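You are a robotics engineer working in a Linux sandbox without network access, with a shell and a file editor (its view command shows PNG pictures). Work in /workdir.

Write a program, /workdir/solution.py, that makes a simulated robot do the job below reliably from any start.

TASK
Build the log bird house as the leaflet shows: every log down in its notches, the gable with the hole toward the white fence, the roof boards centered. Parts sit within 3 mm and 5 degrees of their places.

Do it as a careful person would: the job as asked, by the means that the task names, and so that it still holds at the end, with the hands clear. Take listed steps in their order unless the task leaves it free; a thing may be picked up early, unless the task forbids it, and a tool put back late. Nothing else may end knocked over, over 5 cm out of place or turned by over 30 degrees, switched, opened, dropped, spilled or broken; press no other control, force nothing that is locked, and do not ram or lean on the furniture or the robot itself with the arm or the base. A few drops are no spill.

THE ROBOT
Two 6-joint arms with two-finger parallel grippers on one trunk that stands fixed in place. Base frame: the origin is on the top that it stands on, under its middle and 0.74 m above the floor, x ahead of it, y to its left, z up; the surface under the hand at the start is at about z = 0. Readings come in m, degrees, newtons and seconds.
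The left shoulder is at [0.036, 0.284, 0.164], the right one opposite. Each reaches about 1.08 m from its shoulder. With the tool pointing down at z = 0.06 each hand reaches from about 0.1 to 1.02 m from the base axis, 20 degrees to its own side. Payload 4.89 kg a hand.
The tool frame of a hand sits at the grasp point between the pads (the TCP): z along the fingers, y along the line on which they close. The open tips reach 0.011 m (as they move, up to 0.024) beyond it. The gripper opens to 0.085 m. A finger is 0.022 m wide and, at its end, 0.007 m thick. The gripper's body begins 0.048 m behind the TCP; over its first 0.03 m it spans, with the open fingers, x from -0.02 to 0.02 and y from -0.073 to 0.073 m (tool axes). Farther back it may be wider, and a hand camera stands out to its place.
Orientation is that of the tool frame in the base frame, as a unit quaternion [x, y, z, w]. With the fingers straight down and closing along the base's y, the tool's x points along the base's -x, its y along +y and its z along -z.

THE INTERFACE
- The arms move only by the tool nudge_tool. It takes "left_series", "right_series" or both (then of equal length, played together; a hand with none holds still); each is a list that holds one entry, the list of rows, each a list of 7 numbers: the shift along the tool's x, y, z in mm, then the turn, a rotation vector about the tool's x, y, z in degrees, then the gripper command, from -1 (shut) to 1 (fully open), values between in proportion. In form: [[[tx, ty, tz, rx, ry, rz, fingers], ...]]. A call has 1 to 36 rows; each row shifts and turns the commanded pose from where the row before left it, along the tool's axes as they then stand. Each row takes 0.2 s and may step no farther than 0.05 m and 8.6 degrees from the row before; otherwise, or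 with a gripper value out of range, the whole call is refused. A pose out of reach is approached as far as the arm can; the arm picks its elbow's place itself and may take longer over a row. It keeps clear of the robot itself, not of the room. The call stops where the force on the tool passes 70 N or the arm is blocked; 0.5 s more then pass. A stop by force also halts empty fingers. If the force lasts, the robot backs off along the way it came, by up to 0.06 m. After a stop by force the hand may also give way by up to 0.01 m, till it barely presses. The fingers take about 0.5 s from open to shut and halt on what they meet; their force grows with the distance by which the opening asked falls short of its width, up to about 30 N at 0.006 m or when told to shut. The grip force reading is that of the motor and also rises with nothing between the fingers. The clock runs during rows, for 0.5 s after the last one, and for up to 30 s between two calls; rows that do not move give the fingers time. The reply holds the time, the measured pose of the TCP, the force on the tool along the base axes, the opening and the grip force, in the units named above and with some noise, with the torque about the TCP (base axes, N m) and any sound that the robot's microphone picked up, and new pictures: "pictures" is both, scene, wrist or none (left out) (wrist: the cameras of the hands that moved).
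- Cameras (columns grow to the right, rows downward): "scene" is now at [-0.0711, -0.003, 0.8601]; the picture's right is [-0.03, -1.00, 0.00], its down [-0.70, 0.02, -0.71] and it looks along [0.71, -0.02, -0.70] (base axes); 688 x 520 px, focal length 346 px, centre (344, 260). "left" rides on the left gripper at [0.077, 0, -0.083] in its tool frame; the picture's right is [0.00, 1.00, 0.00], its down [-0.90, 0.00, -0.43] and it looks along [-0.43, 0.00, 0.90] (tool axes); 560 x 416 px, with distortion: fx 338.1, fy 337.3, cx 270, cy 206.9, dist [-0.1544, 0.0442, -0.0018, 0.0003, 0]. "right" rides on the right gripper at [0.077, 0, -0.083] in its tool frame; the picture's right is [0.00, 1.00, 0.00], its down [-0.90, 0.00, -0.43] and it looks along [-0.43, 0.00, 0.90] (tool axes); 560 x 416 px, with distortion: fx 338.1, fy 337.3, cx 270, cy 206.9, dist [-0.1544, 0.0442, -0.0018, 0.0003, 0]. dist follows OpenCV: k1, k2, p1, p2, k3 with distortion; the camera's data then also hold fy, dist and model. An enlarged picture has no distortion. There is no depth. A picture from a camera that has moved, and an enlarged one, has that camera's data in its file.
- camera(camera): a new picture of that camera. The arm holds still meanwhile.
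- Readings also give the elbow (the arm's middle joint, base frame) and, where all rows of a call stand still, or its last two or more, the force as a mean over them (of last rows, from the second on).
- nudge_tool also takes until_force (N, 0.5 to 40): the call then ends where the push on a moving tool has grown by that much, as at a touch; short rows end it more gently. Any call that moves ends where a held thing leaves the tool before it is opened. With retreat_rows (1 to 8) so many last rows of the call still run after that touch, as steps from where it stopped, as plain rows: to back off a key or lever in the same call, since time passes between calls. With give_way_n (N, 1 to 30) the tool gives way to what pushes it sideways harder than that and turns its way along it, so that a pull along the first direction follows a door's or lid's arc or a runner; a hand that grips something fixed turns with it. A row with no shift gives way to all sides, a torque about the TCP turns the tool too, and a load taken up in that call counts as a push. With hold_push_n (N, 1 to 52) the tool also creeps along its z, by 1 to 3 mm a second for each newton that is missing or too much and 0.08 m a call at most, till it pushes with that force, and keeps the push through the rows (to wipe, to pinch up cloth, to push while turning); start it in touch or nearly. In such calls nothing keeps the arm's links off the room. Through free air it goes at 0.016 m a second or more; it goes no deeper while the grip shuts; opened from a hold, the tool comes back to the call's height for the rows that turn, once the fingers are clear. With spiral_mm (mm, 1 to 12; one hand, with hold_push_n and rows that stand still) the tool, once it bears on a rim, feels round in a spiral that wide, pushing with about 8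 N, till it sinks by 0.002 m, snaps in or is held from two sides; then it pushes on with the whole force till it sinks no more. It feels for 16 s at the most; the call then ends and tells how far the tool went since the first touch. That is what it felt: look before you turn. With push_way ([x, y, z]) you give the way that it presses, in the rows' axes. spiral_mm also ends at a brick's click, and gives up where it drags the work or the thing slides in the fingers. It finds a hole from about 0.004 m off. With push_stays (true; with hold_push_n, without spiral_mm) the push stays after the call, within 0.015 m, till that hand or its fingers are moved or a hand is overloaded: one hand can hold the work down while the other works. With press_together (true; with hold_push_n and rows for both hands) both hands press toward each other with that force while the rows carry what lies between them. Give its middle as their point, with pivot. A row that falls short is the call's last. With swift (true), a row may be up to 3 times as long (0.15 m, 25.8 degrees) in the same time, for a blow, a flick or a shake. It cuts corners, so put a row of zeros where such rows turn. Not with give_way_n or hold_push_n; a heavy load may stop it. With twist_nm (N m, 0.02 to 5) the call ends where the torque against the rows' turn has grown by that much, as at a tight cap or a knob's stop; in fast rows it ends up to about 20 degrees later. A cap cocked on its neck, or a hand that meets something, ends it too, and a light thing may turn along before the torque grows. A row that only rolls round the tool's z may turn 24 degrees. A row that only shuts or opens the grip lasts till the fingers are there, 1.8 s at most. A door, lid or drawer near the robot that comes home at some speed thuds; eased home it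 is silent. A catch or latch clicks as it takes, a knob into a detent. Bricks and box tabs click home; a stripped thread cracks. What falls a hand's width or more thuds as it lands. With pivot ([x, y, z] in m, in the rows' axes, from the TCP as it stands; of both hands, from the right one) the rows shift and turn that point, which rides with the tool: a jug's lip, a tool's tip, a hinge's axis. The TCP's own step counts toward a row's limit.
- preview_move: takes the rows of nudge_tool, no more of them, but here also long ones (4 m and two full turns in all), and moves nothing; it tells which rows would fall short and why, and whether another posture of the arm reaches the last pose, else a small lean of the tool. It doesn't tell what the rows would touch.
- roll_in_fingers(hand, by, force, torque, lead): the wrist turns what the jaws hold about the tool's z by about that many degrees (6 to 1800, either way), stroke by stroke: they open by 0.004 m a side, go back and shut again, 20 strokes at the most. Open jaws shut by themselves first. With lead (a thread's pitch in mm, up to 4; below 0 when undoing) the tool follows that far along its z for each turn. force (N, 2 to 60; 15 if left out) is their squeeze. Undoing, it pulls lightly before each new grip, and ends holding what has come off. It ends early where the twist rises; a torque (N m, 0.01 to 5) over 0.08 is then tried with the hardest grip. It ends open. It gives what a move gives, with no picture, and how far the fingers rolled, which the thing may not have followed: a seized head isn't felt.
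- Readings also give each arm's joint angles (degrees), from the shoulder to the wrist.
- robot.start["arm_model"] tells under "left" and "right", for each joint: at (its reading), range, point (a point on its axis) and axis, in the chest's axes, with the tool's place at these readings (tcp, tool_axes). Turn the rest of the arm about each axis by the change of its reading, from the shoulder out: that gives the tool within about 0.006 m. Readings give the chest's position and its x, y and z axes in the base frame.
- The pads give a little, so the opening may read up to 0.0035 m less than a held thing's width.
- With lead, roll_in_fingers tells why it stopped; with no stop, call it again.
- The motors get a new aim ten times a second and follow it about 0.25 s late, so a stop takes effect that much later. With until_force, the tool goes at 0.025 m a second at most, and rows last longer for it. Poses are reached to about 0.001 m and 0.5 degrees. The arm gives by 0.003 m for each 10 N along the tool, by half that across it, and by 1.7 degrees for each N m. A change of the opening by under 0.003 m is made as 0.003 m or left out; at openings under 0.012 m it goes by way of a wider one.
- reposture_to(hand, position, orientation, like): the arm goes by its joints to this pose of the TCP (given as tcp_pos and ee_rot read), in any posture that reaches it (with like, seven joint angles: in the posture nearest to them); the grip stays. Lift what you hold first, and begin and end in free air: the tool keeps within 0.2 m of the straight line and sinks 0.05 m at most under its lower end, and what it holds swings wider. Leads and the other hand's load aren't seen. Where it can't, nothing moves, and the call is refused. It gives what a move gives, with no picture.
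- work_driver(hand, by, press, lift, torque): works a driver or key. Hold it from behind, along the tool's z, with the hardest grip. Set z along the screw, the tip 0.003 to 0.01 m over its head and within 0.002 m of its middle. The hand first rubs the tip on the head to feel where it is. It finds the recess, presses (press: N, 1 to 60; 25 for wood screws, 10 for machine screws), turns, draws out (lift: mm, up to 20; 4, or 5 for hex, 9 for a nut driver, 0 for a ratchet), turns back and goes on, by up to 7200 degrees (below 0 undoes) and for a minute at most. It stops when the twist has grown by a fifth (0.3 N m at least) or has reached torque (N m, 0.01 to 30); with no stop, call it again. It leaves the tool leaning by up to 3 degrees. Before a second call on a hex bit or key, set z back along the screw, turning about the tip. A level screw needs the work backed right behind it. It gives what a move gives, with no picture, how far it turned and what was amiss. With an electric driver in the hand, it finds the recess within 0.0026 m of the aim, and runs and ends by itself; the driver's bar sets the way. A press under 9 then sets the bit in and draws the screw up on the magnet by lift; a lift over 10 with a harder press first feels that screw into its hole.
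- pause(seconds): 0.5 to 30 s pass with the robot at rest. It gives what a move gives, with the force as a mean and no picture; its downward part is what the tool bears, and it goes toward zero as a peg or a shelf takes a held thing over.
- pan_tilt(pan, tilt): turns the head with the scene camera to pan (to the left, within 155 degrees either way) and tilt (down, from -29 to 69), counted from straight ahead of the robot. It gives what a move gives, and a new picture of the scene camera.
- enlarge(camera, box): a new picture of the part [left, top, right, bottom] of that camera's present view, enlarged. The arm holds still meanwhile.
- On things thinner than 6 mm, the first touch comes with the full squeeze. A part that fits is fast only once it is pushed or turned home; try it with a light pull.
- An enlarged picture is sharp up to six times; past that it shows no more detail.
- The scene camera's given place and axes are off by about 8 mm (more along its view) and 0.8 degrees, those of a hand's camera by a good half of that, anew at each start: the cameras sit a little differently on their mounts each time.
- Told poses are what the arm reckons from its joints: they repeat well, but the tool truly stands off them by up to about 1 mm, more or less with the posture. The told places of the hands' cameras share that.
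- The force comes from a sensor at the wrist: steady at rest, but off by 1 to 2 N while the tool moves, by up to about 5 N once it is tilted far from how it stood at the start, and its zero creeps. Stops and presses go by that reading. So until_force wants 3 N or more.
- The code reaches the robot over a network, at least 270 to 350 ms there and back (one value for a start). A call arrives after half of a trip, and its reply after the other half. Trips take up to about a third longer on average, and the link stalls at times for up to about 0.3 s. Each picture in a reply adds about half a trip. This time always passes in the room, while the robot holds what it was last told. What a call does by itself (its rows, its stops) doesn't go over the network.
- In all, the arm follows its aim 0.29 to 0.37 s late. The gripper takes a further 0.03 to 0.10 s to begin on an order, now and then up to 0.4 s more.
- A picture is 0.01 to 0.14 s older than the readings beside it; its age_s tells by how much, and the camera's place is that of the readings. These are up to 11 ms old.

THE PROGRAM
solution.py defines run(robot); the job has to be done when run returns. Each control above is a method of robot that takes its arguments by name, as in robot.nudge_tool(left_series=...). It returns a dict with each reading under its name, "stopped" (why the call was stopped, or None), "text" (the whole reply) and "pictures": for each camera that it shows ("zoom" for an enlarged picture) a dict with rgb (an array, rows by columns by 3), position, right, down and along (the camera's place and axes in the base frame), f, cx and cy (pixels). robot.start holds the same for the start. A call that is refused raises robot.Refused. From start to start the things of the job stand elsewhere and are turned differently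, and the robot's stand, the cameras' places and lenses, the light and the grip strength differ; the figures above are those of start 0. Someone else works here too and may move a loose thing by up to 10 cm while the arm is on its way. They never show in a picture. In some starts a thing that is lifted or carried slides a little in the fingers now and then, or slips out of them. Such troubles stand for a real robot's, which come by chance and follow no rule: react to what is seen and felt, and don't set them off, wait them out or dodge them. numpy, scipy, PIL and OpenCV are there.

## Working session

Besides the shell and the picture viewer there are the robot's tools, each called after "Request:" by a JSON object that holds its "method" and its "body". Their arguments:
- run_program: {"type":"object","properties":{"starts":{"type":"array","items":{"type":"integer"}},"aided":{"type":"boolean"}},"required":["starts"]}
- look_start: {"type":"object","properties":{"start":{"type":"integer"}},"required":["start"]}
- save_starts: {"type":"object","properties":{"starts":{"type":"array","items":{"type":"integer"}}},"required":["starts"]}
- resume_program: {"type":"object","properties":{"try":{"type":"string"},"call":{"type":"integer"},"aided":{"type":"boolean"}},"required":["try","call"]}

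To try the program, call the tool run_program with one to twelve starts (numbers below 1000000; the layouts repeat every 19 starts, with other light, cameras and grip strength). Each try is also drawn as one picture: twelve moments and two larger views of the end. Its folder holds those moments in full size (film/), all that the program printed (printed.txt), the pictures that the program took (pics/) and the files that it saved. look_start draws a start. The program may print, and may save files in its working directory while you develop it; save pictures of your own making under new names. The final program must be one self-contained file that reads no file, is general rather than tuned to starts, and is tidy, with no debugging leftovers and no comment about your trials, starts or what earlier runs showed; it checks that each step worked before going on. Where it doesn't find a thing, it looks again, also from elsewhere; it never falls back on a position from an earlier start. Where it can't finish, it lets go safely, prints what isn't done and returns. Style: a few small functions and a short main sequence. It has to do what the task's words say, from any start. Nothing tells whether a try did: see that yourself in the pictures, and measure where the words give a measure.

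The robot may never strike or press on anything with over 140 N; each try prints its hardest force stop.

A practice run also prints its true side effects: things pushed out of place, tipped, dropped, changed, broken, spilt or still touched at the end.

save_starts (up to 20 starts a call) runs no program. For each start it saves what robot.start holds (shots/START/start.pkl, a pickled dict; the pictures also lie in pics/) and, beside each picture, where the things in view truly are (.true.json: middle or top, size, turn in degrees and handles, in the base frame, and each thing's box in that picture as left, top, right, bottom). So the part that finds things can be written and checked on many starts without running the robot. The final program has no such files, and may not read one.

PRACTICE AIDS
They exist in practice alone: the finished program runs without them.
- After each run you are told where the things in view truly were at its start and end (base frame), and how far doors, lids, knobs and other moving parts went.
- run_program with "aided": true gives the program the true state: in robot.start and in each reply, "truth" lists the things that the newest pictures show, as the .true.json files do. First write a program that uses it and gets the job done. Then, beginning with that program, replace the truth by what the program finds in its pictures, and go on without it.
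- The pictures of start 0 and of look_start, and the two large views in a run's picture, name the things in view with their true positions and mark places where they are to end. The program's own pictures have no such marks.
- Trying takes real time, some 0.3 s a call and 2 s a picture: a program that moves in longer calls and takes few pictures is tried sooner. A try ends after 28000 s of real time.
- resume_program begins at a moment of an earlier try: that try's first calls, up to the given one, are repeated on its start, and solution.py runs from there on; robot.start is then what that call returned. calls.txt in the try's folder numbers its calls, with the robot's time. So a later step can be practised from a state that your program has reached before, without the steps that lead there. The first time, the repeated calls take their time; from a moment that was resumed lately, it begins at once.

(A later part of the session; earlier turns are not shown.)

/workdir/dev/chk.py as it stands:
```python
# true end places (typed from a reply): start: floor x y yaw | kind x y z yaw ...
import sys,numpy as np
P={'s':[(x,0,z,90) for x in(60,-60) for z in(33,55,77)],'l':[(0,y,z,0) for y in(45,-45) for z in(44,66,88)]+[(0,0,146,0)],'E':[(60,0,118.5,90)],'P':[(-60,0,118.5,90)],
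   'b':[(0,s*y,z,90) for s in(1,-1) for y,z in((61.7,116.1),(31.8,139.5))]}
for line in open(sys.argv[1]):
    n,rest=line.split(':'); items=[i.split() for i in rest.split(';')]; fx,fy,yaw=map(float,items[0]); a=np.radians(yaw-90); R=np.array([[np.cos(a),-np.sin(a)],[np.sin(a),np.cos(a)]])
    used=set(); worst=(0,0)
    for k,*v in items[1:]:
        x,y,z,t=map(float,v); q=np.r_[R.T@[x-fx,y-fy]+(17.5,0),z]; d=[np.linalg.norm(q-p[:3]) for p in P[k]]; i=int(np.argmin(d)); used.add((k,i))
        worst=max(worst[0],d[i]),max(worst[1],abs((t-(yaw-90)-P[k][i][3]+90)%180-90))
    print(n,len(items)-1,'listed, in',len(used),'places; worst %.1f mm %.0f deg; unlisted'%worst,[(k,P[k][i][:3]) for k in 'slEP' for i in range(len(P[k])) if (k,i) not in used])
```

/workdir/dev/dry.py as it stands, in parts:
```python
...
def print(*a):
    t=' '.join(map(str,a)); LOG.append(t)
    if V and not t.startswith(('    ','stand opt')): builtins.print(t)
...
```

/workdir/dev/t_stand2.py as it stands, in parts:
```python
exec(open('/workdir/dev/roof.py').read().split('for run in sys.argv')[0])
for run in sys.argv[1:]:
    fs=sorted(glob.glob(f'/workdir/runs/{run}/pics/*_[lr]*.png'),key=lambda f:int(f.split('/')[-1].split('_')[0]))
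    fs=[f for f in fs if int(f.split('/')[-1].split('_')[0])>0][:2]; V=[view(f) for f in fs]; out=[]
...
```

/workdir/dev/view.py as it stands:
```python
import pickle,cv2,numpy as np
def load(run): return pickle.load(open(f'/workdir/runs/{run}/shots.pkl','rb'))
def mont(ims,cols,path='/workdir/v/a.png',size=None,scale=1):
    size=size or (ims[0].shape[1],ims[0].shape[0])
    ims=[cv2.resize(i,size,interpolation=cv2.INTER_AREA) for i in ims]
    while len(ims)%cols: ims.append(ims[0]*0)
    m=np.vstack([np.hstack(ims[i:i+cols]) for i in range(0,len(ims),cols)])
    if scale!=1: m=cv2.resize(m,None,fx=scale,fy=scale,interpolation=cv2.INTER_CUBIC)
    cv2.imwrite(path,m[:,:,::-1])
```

View /workdir/runs/029_start5714/film.png

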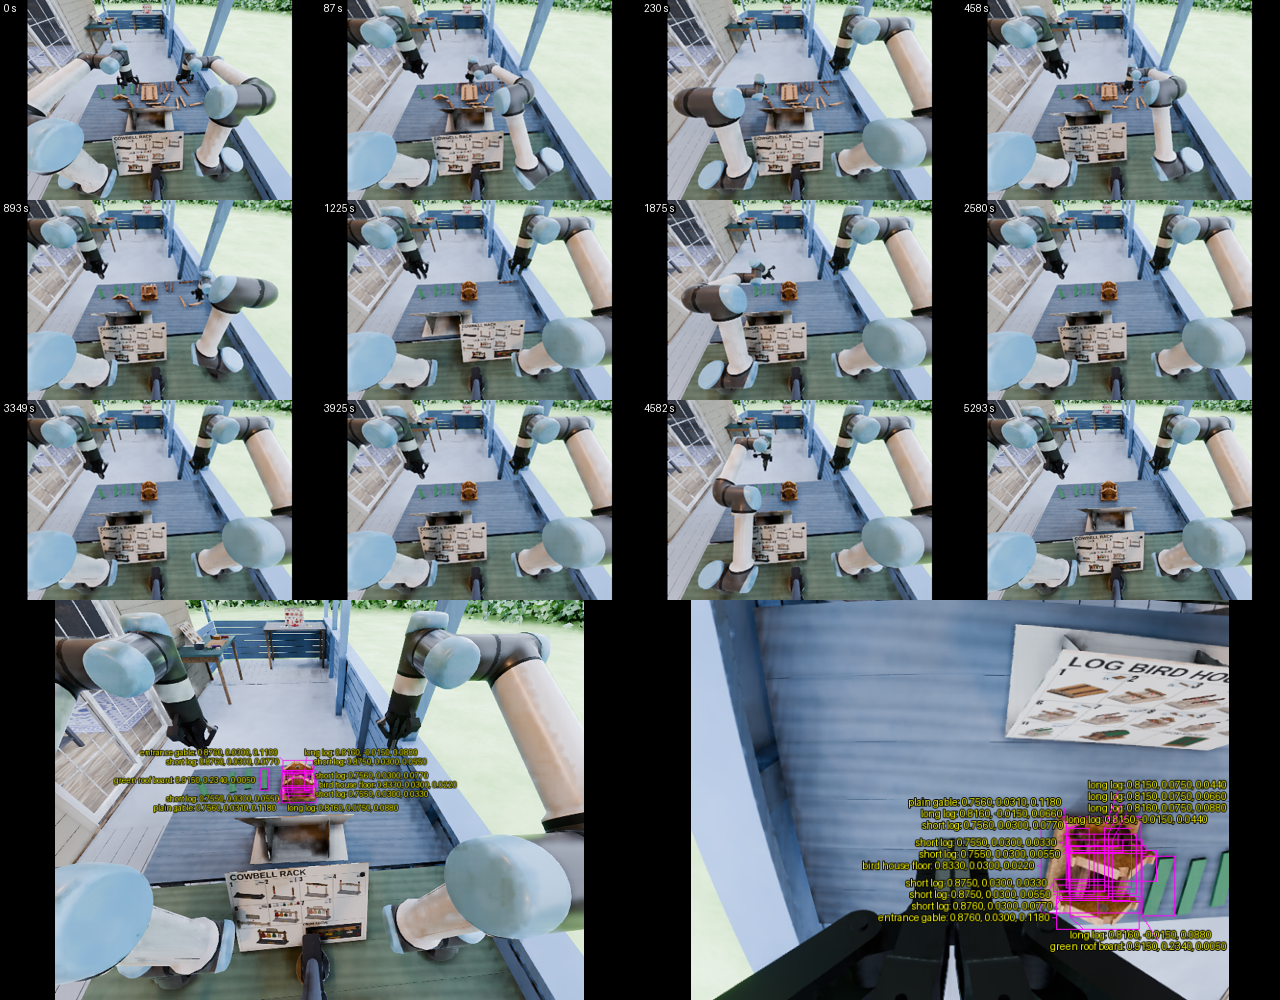

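```bash
cd /workdir && cat > dev/pp.py <<'E'
# montage of a run's own pictures: RUN cols scale first last
import sys,glob,json; sys.path.insert(0,'/workdir/dev')
from view import *
run=sys.argv[1]; a,b=map(int,sys.argv[4:6]); T={int(l.split()[0]):l.split()[1] for l in open(f'/workdir/runs/{run}/calls.txt')}
fs=sorted(glob.glob(f'/workdir/runs/{run}/pics/*_[lr]*.png'),key=lambda f:int(f.split('/')[-1].split('_')[0])); ims=[]
for f in fs:
    k=int(f.split('/')[-1].split('_')[0])
    if a<=k<=b:
        im=cv2.imread(f)[:,:,::-1].copy(); cv2.putText(im,'%s %ss'%(f.split('/')[-1][:-4],T.get(k,'')),(5,28),0,0.9,(255,255,0),2); ims.append(im)
print(len(ims)); mont(ims,int(sys.argv[2]),scale=float(sys.argv[3]))
E
python3 - <<'E'
import sys; sys.path.insert(0,'/workdir/dev')
from view import *
import glob
fs=sorted(glob.glob('/workdir/runs/029_start5714/film/*.png'))
ims=[cv2.imread(f)[:,:,::-1] for f in fs]; print(ims[0].shape)
mont([cv2.resize(ims[k][170:340,200:540],None,fx=2.2,fy=2.2,interpolation=cv2.INTER_CUBIC) for k in (2,3,4,5,6,7)],2,scale=1)
E
cp v/a.png v/b.png
python3 - <<'E'
import glob,json,numpy as np
run='029_start5714'; T={int(l.split()[0]):float(l.split()[1]) for l in open(f'/workdir/runs/{run}/calls.txt')}
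fs=sorted(glob.glob(f'/workdir/runs/{run}/pics/*_[lr]*.json'),key=lambda f:int(f.split('/')[-1].split('_')[0]))
for f in fs:
    k=int(f.split('/')[-1].split('_')[0]); d=json.load(open(f))
    if 800<T.get(k,0)<1500: print(f.split('/')[-1][:-5],T[k],np.round(d['position'],2),end=' | ')
E
```

```text
(400, 640, 3)
275_left 806.4 [ 0.7  -0.27  0.19] | 280_left 825.8 [ 0.7  -0.27  0.2 ] | 283_left 830.5 [ 0.88 -0.03  0.2 ] | 285_left 835.5 [ 0.88 -0.03  0.19] | 291_left 850.6 [ 0.88 -0.03  0.2 ] | 312_left 903.9 [0.36 0.32 0.52] | 315_right 916.4 [ 0.36 -0.31  0.53] | 319_right 924.7 [ 0.97 -0.08  0.21] | 324_right 935.4 [ 0.97 -0.09  0.21] | 327_right 942.4 [ 0.71 -0.01  0.23] | 329_right 950.0 [ 0.71 -0.02  0.21] | 334_right 959.9 [ 0.71 -0.01  0.22] | 337_right 964.5 [ 0.79 -0.4   0.19] | 342_right 978.2 [ 0.79 -0.4   0.19] | 344_right 981.5 [0.87 0.07 0.2 ] | 346_right 988.0 [0.87 0.08 0.19] | 351_right 998.4 [0.87 0.08 0.2 ] | 355_right 1006.6 [ 0.61 -0.37  0.18] | 360_right 1016.4 [ 0.61 -0.37  0.18] | 362_right 1023.7 [ 0.76 -0.05  0.2 ] | 364_right 1027.4 [ 0.75 -0.05  0.19] | 369_right 1037.3 [ 0.75 -0.05  0.2 ] | 371_right 1045.8 [ 0.64 -0.32  0.2 ] | 377_right 1057.0 [ 0.64 -0.32  0.2 ] | 379_right 1065.5 [0.87 0.06 0.23] | 381_right 1070.0 [0.87 0.06 0.22] | 386_right 1080.4 [0.87 0.06 0.23] | 388_right 1091.4 [ 0.84 -0.23  0.18] | 393_right 1105.3 [ 0.84 -0.23  0.17] | 395_right 1114.4 [ 0.74 -0.01  0.21] | 398_right 1125.0 [ 0.74 -0.01  0.2 ] | 403_right 1138.6 [ 0.74 -0.02  0.22] | 405_right 1143.8 [ 0.83 -0.18  0.17] | 410_right 1158.7 [ 0.83 -0.18  0.16] | 412_right 1164.0 [0.71 0.08 0.2 ] | 414_right 1167.3 [0.72 0.08 0.19] | 419_right 1180.2 [0.71 0.08 0.2 ] | 423_left 1189.2 [0.59 0.18 0.19] | 428_left 1205.8 [0.59 0.18 0.19] | 430_left 1215.2 [ 0.76 -0.05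  0.25] | 432_left 1218.3 [ 0.76 -0.05  0.23] | 437_left 1233.6 [ 0.76 -0.05  0.24] | 456_left 1287.8 [0.36 0.31 0.53] | 459_right 1296.0 [ 0.36 -0.32  0.53] | 462_left 1306.8 [0.77 0.3  0.21] | 468_left 1321.3 [0.77 0.3  0.21] | 470_left 1330.5 [ 0.88 -0.02  0.26] | 472_left 1334.5 [ 0.88 -0.02  0.25] | 477_left 1348.1 [ 0.88 -0.02  0.26] | 498_left 1400.4 [0.36 0.31 0.53] | 501_right 1408.6 [ 0.36 -0.31  0.53] | 504_right 1415.7 [ 0.97 -0.5   0.19] | 509_right 1425.1 [ 0.97 -0.5   0.19] | 513_left 1442.2 [0.85 0.14 0.36] | 515_left 1448.3 [0.71 0.05 0.36] | 518_right 1470.8 [ 0.85 -0.08  0.36] | 520_right 1475.2 [ 0.95 -0.32  0.34] | 522_right 1478.8 [ 0.87 -0.46  0.34] | 524_right 1482.8 [ 0.94 -0.51  0.35] | 
```

View /workdir/v/b.png

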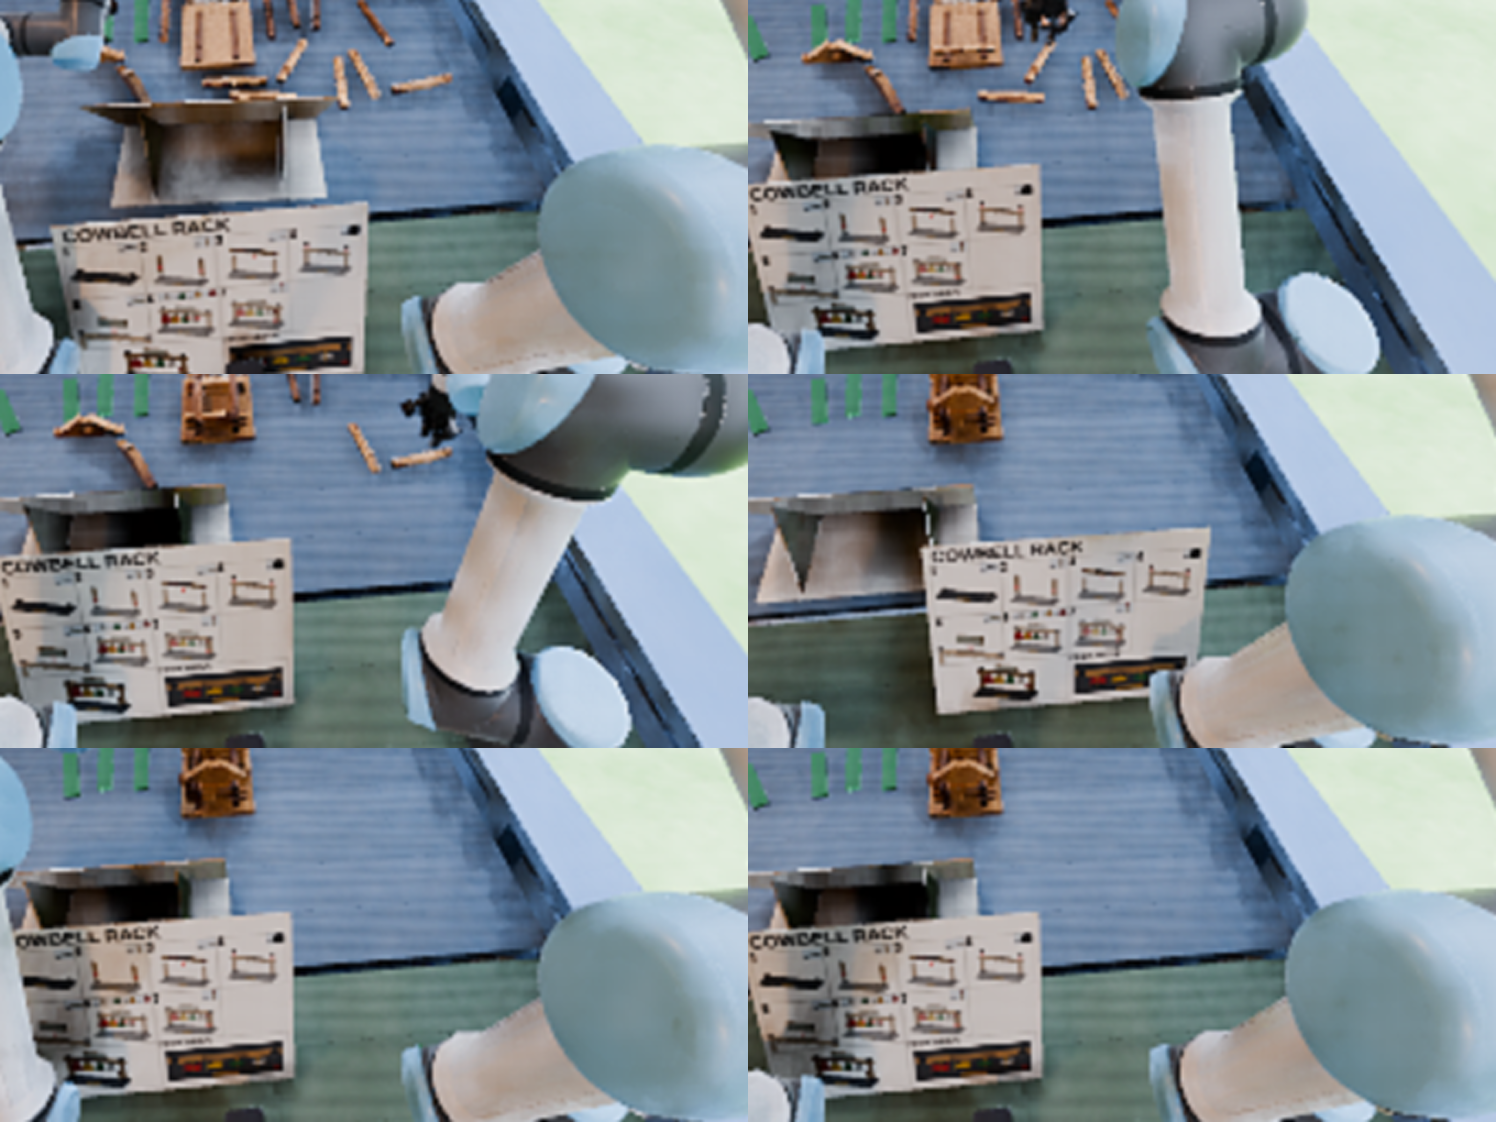

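```bash
cd /workdir && python3 dev/pp.py 029_start5714 3 0.85 502 530; sed -n 500,514p runs/029_start5714/calls.txt
```

```text
10
500 1407.4 s nudge_tool
501 1408.6 s nudge_tool
502 1412.5 s nudge_tool
503 1413.7 s nudge_tool
504 1415.7 s nudge_tool
505 1416.9 s nudge_tool
506 1420.0 s nudge_tool
507 1421.2 s nudge_tool
508 1424.0 s nudge_tool
509 1425.1 s nudge_tool
510 1434.0 s nudge_tool
511 1438.6 s nudge_tool
512 1439.8 s nudge_tool
513 1442.2 s nudge_tool
514 1443.4 s nudge_tool
```

View /workdir/v/a.png

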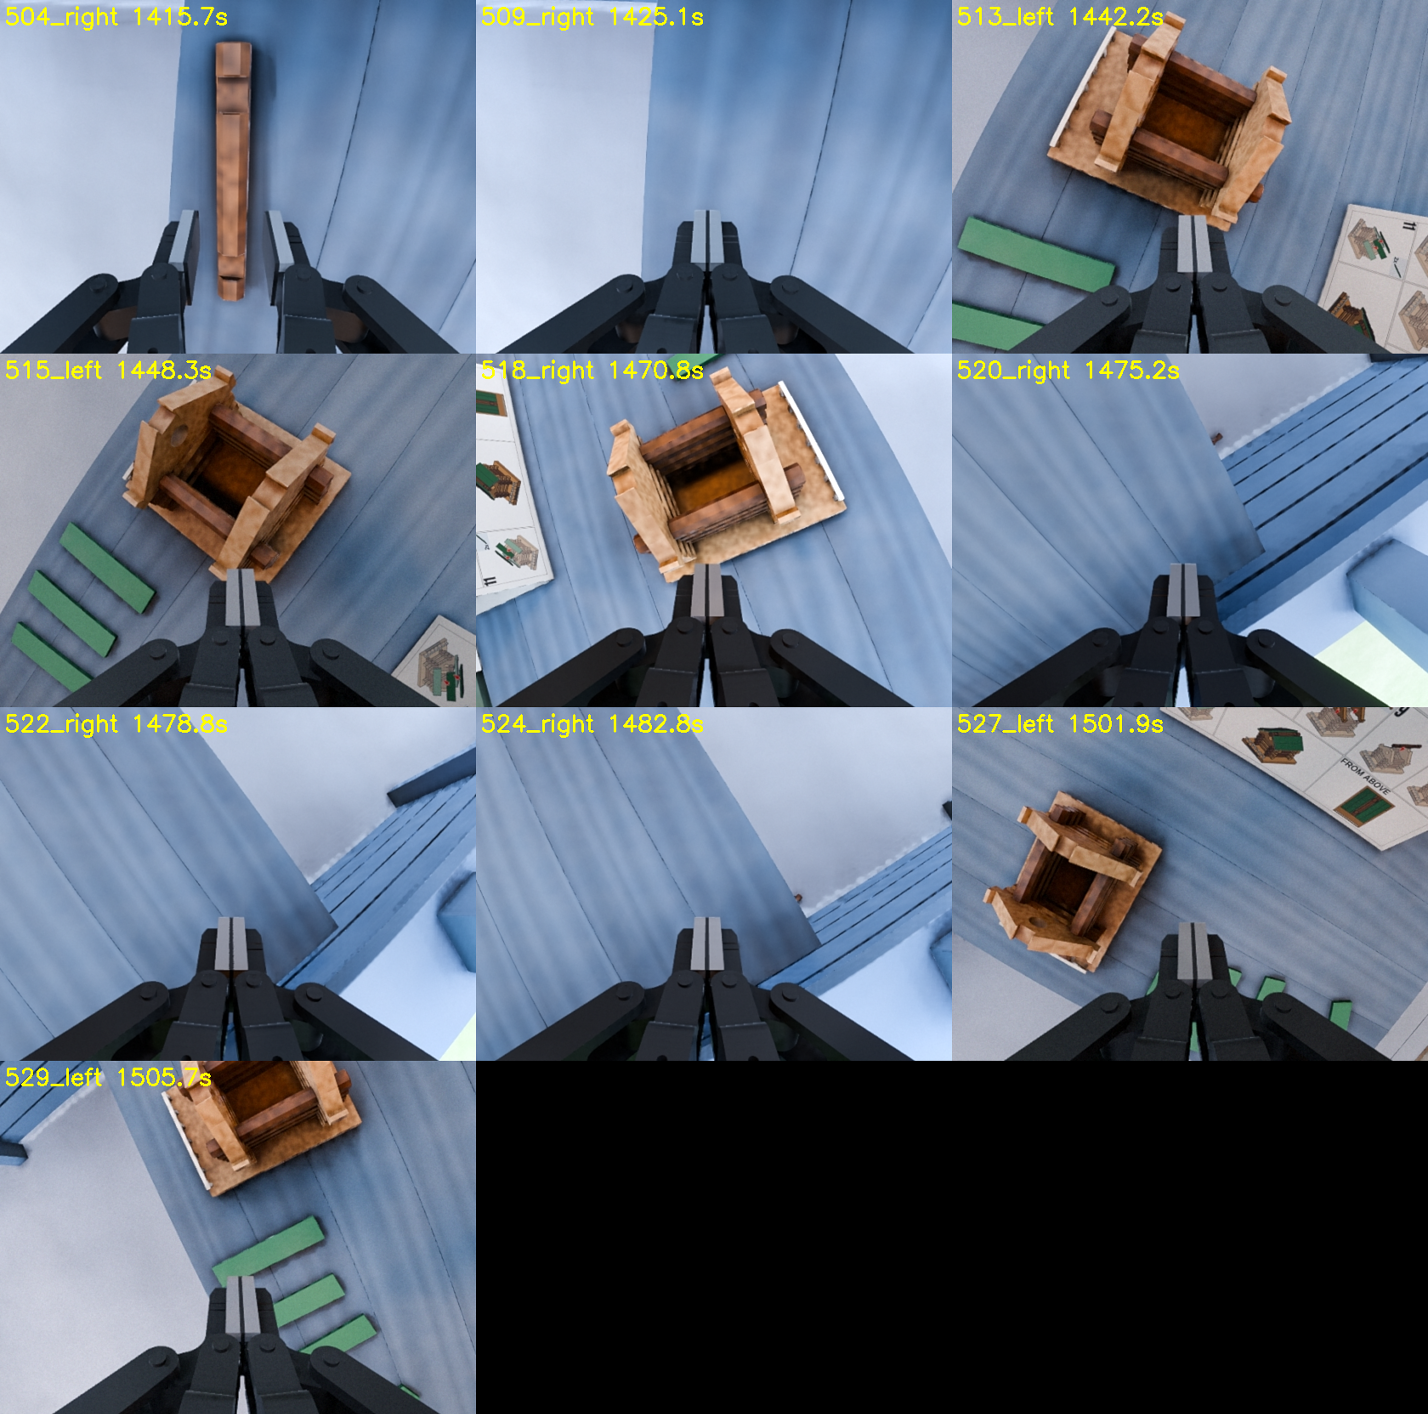

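```bash
cd /workdir && cat > v/t029.txt <<'E'
5712: 802 4 89; s 725 6 33 89; s 725 6 55 -91; s 845 4 55 89; s 725 6 77 -91; s 845 4 77 89; s 845 4 33 89; l 786 50 88 179; l 786 50 44 179; l 786 50 66 179; l 784 -40 88 179; l 785 -40 66 179; l 786 5 146 179; l 784 -40 44 -1; E 845 4 118 89; P 725 6 118 89
5713: 825 13 92; s 748 11 33 -88; s 868 14 77 -88; s 868 15 33 92; s 867 15 55 -88; s 747 10 55 -88; s 748 11 77 -88; l 809 -33 44 2; l 809 -32 66 -178; l 806 58 66 -178; l 806 58 88 2; l 808 13 146 -178; l 809 -32 88 -178; l 806 58 44 -178; E 868 14 118 -88; P 747 11 118 -88
5715: 863 27 84; s 785 35 55 -96; s 904 23 55 84; s 786 35 77 84; s 905 23 77 84; s 786 36 33 84; s 905 23 33 84; l 850 74 44 174; l 850 74 66 174; l 850 74 88 -6; l 841 -15 66 -6; l 845 30 146 174; l 841 -15 88 174; l 840 -16 44 174; E 905 24 118 -96; P 785 36 118 -96
5716: 804 37 89; s 726 39 55 -91; s 726 39 77 89; s 726 39 33 89; s 846 36 55 89; s 846 37 77 89; s 847 37 33 89; l 785 -8 44 179; l 787 83 88 179; l 786 -7 88 -1; l 785 -7 66 -1; l 787 83 66 -1; l 787 82 44 -1; l 787 38 146 179; E 847 36 118 89; P 726 39 118 -91
5717: 833 30 90; s 875 30 33 -90; s 755 30 55 -90; s 875 30 55 90; s 755 30 77 90; s 755 30 33 90; s 875 30 77 -90; l 815 76 44 180; l 815 75 88 -180; l 815 30 146 -180; l 815 75 66 0; l 815 -15 88 -180; l 816 -14 66 -180; l 815 -15 44 180; E 755 30 118 -89; P 875 30 118 90
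5718: 901 40 92; s 823 37 55 92; s 824 37 33 -88; s 823 37 77 92; s 943 42 33 -88; s 943 41 55 92; s 943 40 77 -88; l 885 -6 44 -178; l 885 -6 88 -178; l 885 -6 66 2; l 882 84 66 -178; l 882 83 88 2; l 883 38 146 -178; l 882 84 44 -178; E 944 41 118 -87; P 823 36 118 92
5719: 824 31 93; s 746 27 33 -87; s 747 27 55 -87; s 747 27 77 93; s 866 32 77 92; s 866 33 33 -87; s 866 33 55 93; l 804 75 44 -177; l 806 30 146 -177; l 808 -15 66 -177; l 808 -15 88 -177; l 804 74 88 -177; l 804 74 66 3; l 808 -15 44 -177; E 866 33 118 -87; P 746 26 118 93
5720: 877 27 87; s 800 30 33 -93; s 920 24 33 87; s 920 24 55 -93; s 800 30 77 -92; s 800 30 55 87; s 920 24 77 -92; l 857 -18 44 177; l 858 -18 66 177; l 860 26 146 177; l 862 72 66 -3; l 861 72 88 178; l 858 -18 88 -3; l 862 72 44 177; E 920 24 118 -92; P 800 29 118 -91
5721: 839 34 -95; s 797 38 77 85; s 797 37 55 85; s 917 27 77 84; s 917 27 55 85; s 797 38 33 85; s 917 27 33 85; l 853 -13 44 175; l 861 77 66 175; l 852 -12 88 175; l 853 -13 66 -5; l 857 33 146 175; l 861 78 88 175; l 861 77 44 175; E 797 39 118 -95; P 917 28 118 85
5722: 837 49 92; s 760 47 33 92; s 879 50 33 -89; s 880 50 55 92; s 880 50 77 92; s 760 47 55 -88; s 760 46 77 92; l 822 4 66 2; l 818 93 44 -178; l 818 93 88 -178; l 821 48 146 -178; l 821 3 88 -178; l 818 94 66 -178; l 821 4 44 2; E 880 50 118 92; P 760 46 118 92
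5723: 854 -30 89; s 777 -28 33 89; s 897 -31 77 89; s 897 -31 33 -92; s 777 -28 55 89; s 777 -28 77 -91; s 897 -31 55 -91; l 838 16 44 178; l 838 -29 146 179; l 836 -74 66 179; l 838 16 66 179; l 836 -74 88 179; l 838 16 88 -1; l 835 -74 44 179; E 897 -30 118 89; P 777 -28 118 89
E
python3 dev/chk.py v/t029.txt; OMP_NUM_THREADS=1 python3 dev/roof.py $(for n in 5712 5713 $(seq 5715 5723); do echo 029_start$n; done)
```

```text
5712 15 listed, in 15 places; worst 1.7 mm 0 deg; unlisted []
5713 15 listed, in 15 places; worst 1.0 mm 0 deg; unlisted []
5715 15 listed, in 15 places; worst 1.5 mm 0 deg; unlisted []
5716 15 listed, in 15 places; worst 1.0 mm 0 deg; unlisted []
5717 15 listed, in 15 places; worst 120.5 mm 1 deg; unlisted []
5718 15 listed, in 15 places; worst 1.6 mm 1 deg; unlisted []
5719 15 listed, in 15 places; worst 1.3 mm 1 deg; unlisted []
5720 15 listed, in 15 places; worst 2.2 mm 2 deg; unlisted []
5721 15 listed, in 15 places; worst 1.4 mm 1 deg; unlisted []
5722 15 listed, in 15 places; worst 1.5 mm 1 deg; unlisted []
5723 15 listed, in 15 places; worst 1.7 mm 1 deg; unlisted []
029_start5712 3 [66. 72. 73.] 0.86 [-0.3 -0.2 -0.2] 1.0 | 0.90 [-0.1  0.4  0. ] 0.3 | 0.62 [0.9 0.2 0.1] 1.5 | 0.60 [-0.3  0.6 -0. ] 1.8
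029_start5713 3 [70. 77. 76.] 0.90 [-0.8 -0.3 -0.3] 0.8 | 0.92 [ 0.2  0.1 -0.1] 0.1 | 0.69 [ 0.7 -0.2  0.1] 1.8 | 0.62 [ 0.5  0.6 -0.5] 0.2
029_start5715 3 [73. 75. 71.] 0.80 [-0.1 -0.3 -0.8] 1.7 | 0.91 [-0.4  0.5 -0. ] 0.9 | 0.59 [ 0.3 -0.6 -0.6] 2.2 | 0.55 [-0.4  0.5 -0.4] 0.9
029_start5716 3 [69. 75. 78.] 0.89 [-1.  -0.4 -0.3] 1.1 | 0.91 [-0.4  0.4 -0. ] 0.5 | 0.71 [ 0.5 -0.2 -0.1] 0.9 | 0.69 [-0.6  0.8  0.1] 1.4
029_start5717 3 [72. 78. 74.] 0.86 [ 0.4 -0.1  0. ] 0.9 | 0.93 [-0.2  0.3  0.1] 0.4 | 0.72 [ 0.7 -0.   0.2] 0.5 | 0.68 [-0.3  0.5  0.2] 1.4
029_start5718 3 [71. 69. 67.] 0.91 [0.4 0.1 0.4] 0.3 | 0.79 [ 0.1 -0.4 -0.2] 0.9 | 0.58 [ 1.3  0.3 -0.2] 0.3 | 0.74 [ 0.7 -0.3 -0. ] 0.4
029_start5719 3 [68. 71. 71.] 0.89 [-0.6  0.1  0. ] 0.2 | 0.91 [-0.2  0.1  0.1] 0.2 | 0.67 [ 0.7  0.2 -0. ] 1.5 | 0.65 [0.1 0.3 0.2] 1.2
029_start5720 3 [74. 73. 74.] 0.91 [-0.1  0.   0.4] 0.9 | 0.93 [ 1.3  0.3 -0.1] 0.3 | 0.63 [-0.1  0.2 -0.2] 0.4 | 0.67 [0.4 0.5 0.2] 1.4
029_start5721 3 [83. 79. 75.] 0.93 [-0.3 -0.2  0.3] 0.4 | 0.91 [-0.3 -0.1 -1. ] 1.5 | 0.64 [-0.4  0.  -0.4] 0.9 | 0.72 [-0.2 -0.1 -1.1] 0.9
029_start5722 3 [71. 74. 76.] 0.83 [ 0.2 -0.2  0.2] 0.9 | 0.90 [-0.1  0.4 -0.1] 0.3 | 0.64 [0.9 0.2 0.3] 1.3 | 0.65 [1.5 0.6 0. ] 1.5
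029_start5723 3 [64. 68. 71.] 0.91 [-0.5  0.3 -0.3] 0.5 | 0.87 [-0.1  0.1  0. ] 0.4 | 0.63 [-1.4  0.2 -0.8] 0.8 | 0.64 [-0.3  0.5  0.1] 2.2
```

View /workdir/v/a.png

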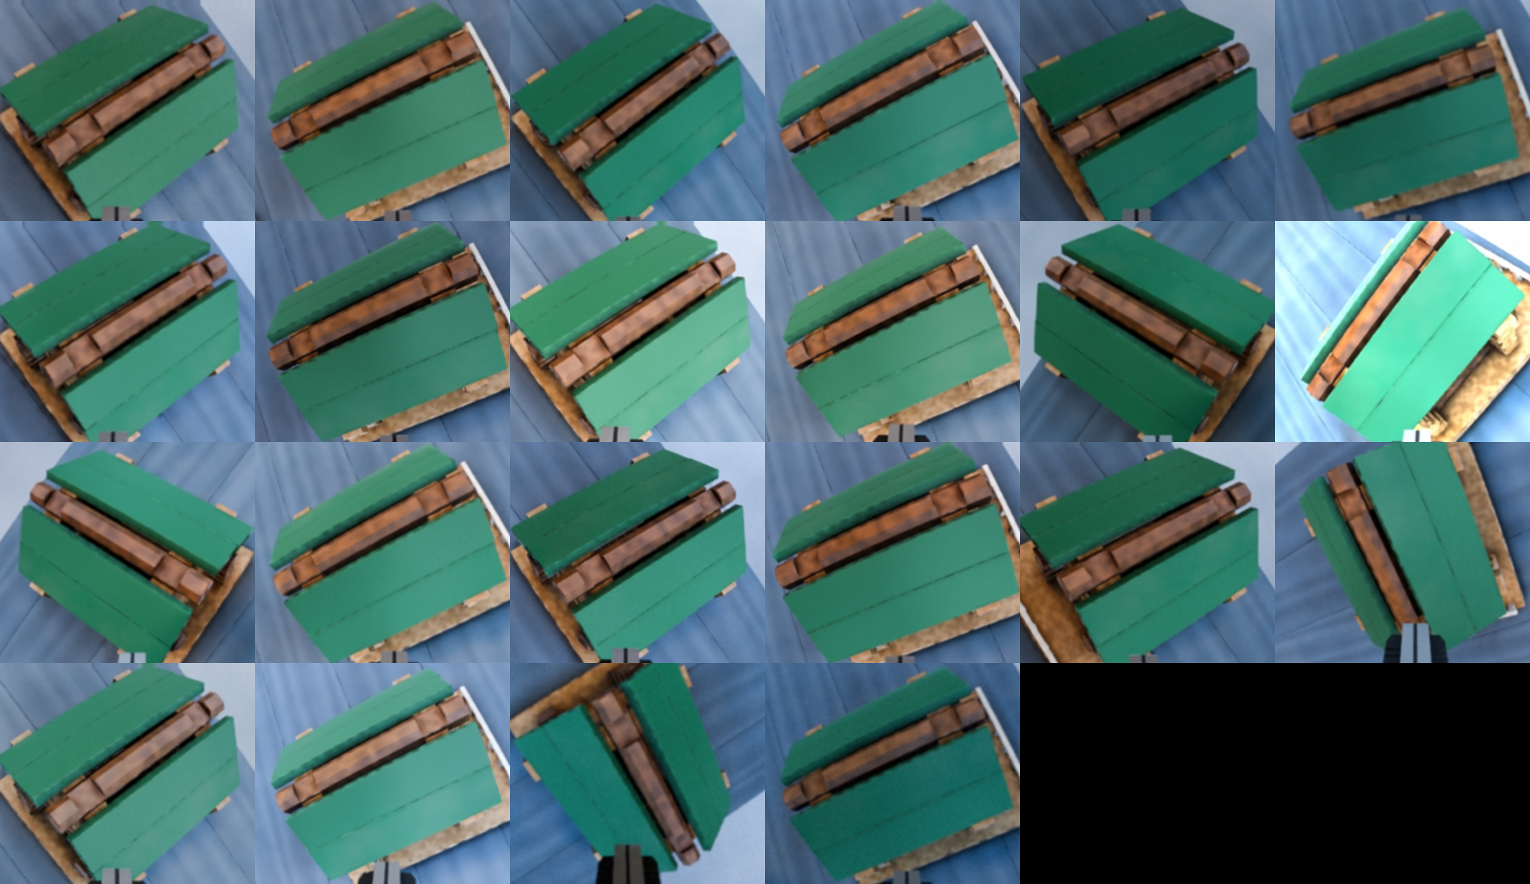

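```bash
cd /workdir && python3 - <<'E'
import glob,json,numpy as np
run='029_start5717'; T={int(l.split()[0]):float(l.split()[1]) for l in open(f'/workdir/runs/{run}/calls.txt')}
fs=sorted(glob.glob(f'/workdir/runs/{run}/pics/*_[lr]*.json'),key=lambda f:int(f.split('/')[-1].split('_')[0]))
for f in fs:
    k=int(f.split('/')[-1].split('_')[0]); d=json.load(open(f))
    if 55<k: print(f.split('/')[-1][:-5],T[k],np.round(d['position'],2),end=' | ')
E
python3 dev/pp.py 029_start5717 4 0.68 60 100
```

```text
058_right 164.6 [ 0.36 -0.31  0.53] | 062_left 191.8 [0.68 0.14 0.45] | 065_left 200.9 [0.83 0.06 0.44] | 068_left 216.2 [0.83 0.32 0.44] | 070_left 219.1 [0.56 0.32 0.44] | 074_right 227.0 [ 0.68 -0.14  0.45] | 076_right 235.5 [ 0.82 -0.17  0.44] | 079_right 242.1 [ 0.88 -0.42  0.45] | 081_right 244.8 [ 0.62 -0.42  0.45] | 085_left 258.3 [0.52 0.19 0.21] | 087_left 264.9 [0.69 0.38 0.24] | 092_right 278.6 [ 0.78 -0.49  0.2 ] | 097_right 290.4 [ 0.78 -0.49  0.21] | 100_right 301.0 [0.75 0.02 0.19] | 102_right 306.0 [0.75 0.02 0.18] | 107_right 322.4 [0.75 0.02 0.19] | 129_left 380.4 [0.36 0.31 0.53] | 132_right 386.4 [ 0.36 -0.31  0.53] | 136_right 394.5 [ 0.73 -0.12  0.2 ] | 141_right 411.1 [ 0.74 -0.12  0.19] | 145_right 418.7 [0.87 0.08 0.18] | 147_right 421.7 [0.87 0.08 0.17] | 152_right 434.9 [0.87 0.08 0.18] | 156_left 441.0 [0.89 0.17 0.19] | 161_left 453.0 [0.89 0.17 0.2 ] | 164_left 462.3 [ 0.84 -0.01  0.19] | 166_left 465.7 [ 0.84 -0.01  0.18] | 171_left 475.0 [ 0.84 -0.02  0.19] | 175_right 483.4 [ 0.83 -0.12  0.16] | 180_right 497.9 [ 0.83 -0.12  0.16] | 182_right 501.2 [0.71 0.07 0.16] | 185_right 507.3 [0.71 0.07 0.15] | 190_right 518.8 [0.71 0.07 0.16] | 192_right 524.0 [ 0.6  -0.17  0.18] | 198_right 537.1 [ 0.6  -0.17  0.17] | 200_right 542.0 [ 0.75 -0.05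  0.18] | 202_right 544.7 [ 0.75 -0.05  0.17] | 207_right 554.6 [ 0.75 -0.05  0.18] | 210_right 561.5 [ 0.67 -0.22  0.2 ] | 215_right 575.9 [ 0.67 -0.22  0.2 ] | 217_right 581.0 [0.87 0.06 0.2 ] | 219_right 584.2 [0.87 0.07 0.19] | 225_right 601.6 [0.87 0.07 0.2 ] | 227_right 604.7 [ 0.82 -0.38  0.18] | 232_right 620.2 [ 0.82 -0.38  0.18] | 234_right 623.2 [ 0.74 -0.02  0.19] | 237_right 631.0 [ 0.74 -0.01  0.18] | 242_right 640.5 [ 0.74 -0.02  0.19] | 244_right 648.9 [ 0.83 -0.27  0.19] | 249_right 658.4 [ 0.83 -0.27  0.19] | 252_right 662.8 [0.87 0.08 0.21] | 254_right 669.8 [0.87 0.07 0.19] | 259_right 679.8 [0.87 0.07 0.2 ] | 261_right 688.7 [ 0.53 -0.26  0.17] | 267_right 704.0 [ 0.54 -0.26  0.18] | 269_right 709.4 [ 0.75 -0.05  0.21] | 271_right 713.2 [ 0.76 -0.05  0.19] | 276_right 734.5 [ 0.75 -0.05  0.2 ] | 278_right 739.4 [ 0.59 -0.44  0.2 ] | 284_right 751.6 [ 0.59 -0.43  0.2 ] | 286_right 756.7 [0.87 0.06 0.23] | 288_right 759.9 [0.87 0.06 0.22] | 293_right 771.5 [0.87 0.06 0.23] | 296_right 775.9 [ 0.83 -0.33  0.17] | 301_right 790.1 [ 0.83 -0.33  0.18] | 304_left 794.7 [0.85 0.14 0.36] | 306_left 800.9 [0.71 0.06 0.36] | 309_right 807.0 [ 0.85 -0.08  0.36] | 312_right 813.9 [ 0.94 -0.22  0.34] | 314_right 822.9 [ 0.8  -0.36  0.34] | 316_right 826.9 [ 0.95 -0.4   0.35] | 318_right 832.2 [ 0.83 -0.28  0.18] | 324_right 847.9 [ 0.83 -0.28  0.18] | 326_right 850.5 [ 0.74 -0.01  0.21] | 328_right 855.4 [ 0.74 -0.02  0.2 ] | 333_right 870.1 [ 0.74 -0.02  0.21] | 335_right 875.4 [ 0.83 -0.16  0.16] | 340_right 887.4 [ 0.83 -0.17  0.16] | 343_right 893.7 [0.71 0.07 0.21] | 345_right 896.9 [0.71 0.08 0.19] | 350_right 908.5 [0.71 0.07 0.2 ] | 353_left 915.0 [0.67 0.35 0.19] | 358_left 927.9 [0.68 0.35 0.19] | 361_left 935.0 [ 0.76 -0.04  0.24] | 363_left 938.0 [ 0.76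 -0.05  0.23] | 368_left 950.7 [ 0.76 -0.05  0.24] | 371_right 961.8 [0.64 0.15 0.22] | 376_right 976.0 [0.64 0.15 0.22] | 378_right 979.8 [0.87 0.04 0.27] | 381_right 989.3 [0.87 0.04 0.26] | 386_right 1003.5 [0.88 0.05 0.27] | 388_right 1006.9 [ 0.84 -0.23  0.18] | 393_right 1016.3 [ 0.84 -0.23  0.17] | 395_right 1021.2 [0.72 0.03 0.27] | 397_right 1023.8 [0.72 0.03 0.26] | 403_right 1039.2 [0.72 0.03 0.27] | 406_left 1046.5 [0.73 0.31 0.17] | 411_left 1058.6 [0.73 0.31 0.17] | 414_left 1071.0 [0.85 0.15 0.36] | 416_left 1073.9 [0.71 0.01 0.36] | 419_right 1084.1 [ 0.85 -0.08  0.36] | 423_left 1095.6 [0.68 0.35 0.34] | 425_left 1098.9 [0.54 0.26 0.34] | 427_left 1107.3 [0.68 0.12 0.34] | 429_left 1112.3 [0.61 0.32 0.17] | 434_left 1126.7 [0.61 0.32 0.17] | 436_left 1131.8 [0.73 0.17 0.23] | 438_left 1135.7 [0.73 0.16 0.21] | 444_left 1148.6 [0.73 0.17 0.22] | 446_left 1151.2 [0.72 0.23 0.14] | 451_left 1161.0 [0.72 0.23 0.14] | 453_left 1165.9 [ 0.67 -0.09  0.19] | 455_left 1168.9 [ 0.67 -0.08  0.18] | 460_left 1184.8 [ 0.67 -0.09  0.19] | 479_left 1236.6 [0.36 0.32 0.53] | 482_right 1247.8 [ 0.36 -0.31  0.52] | 485_left 1256.1 [0.82 0.3  0.17] | 491_left 1275.6 [0.82 0.3  0.17] | 493_left 1280.5 [0.73 0.14 0.25] | 13Traceback (most recent call last):
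  File "<stdin>", line 6, in <module>
KeyError: 495
```

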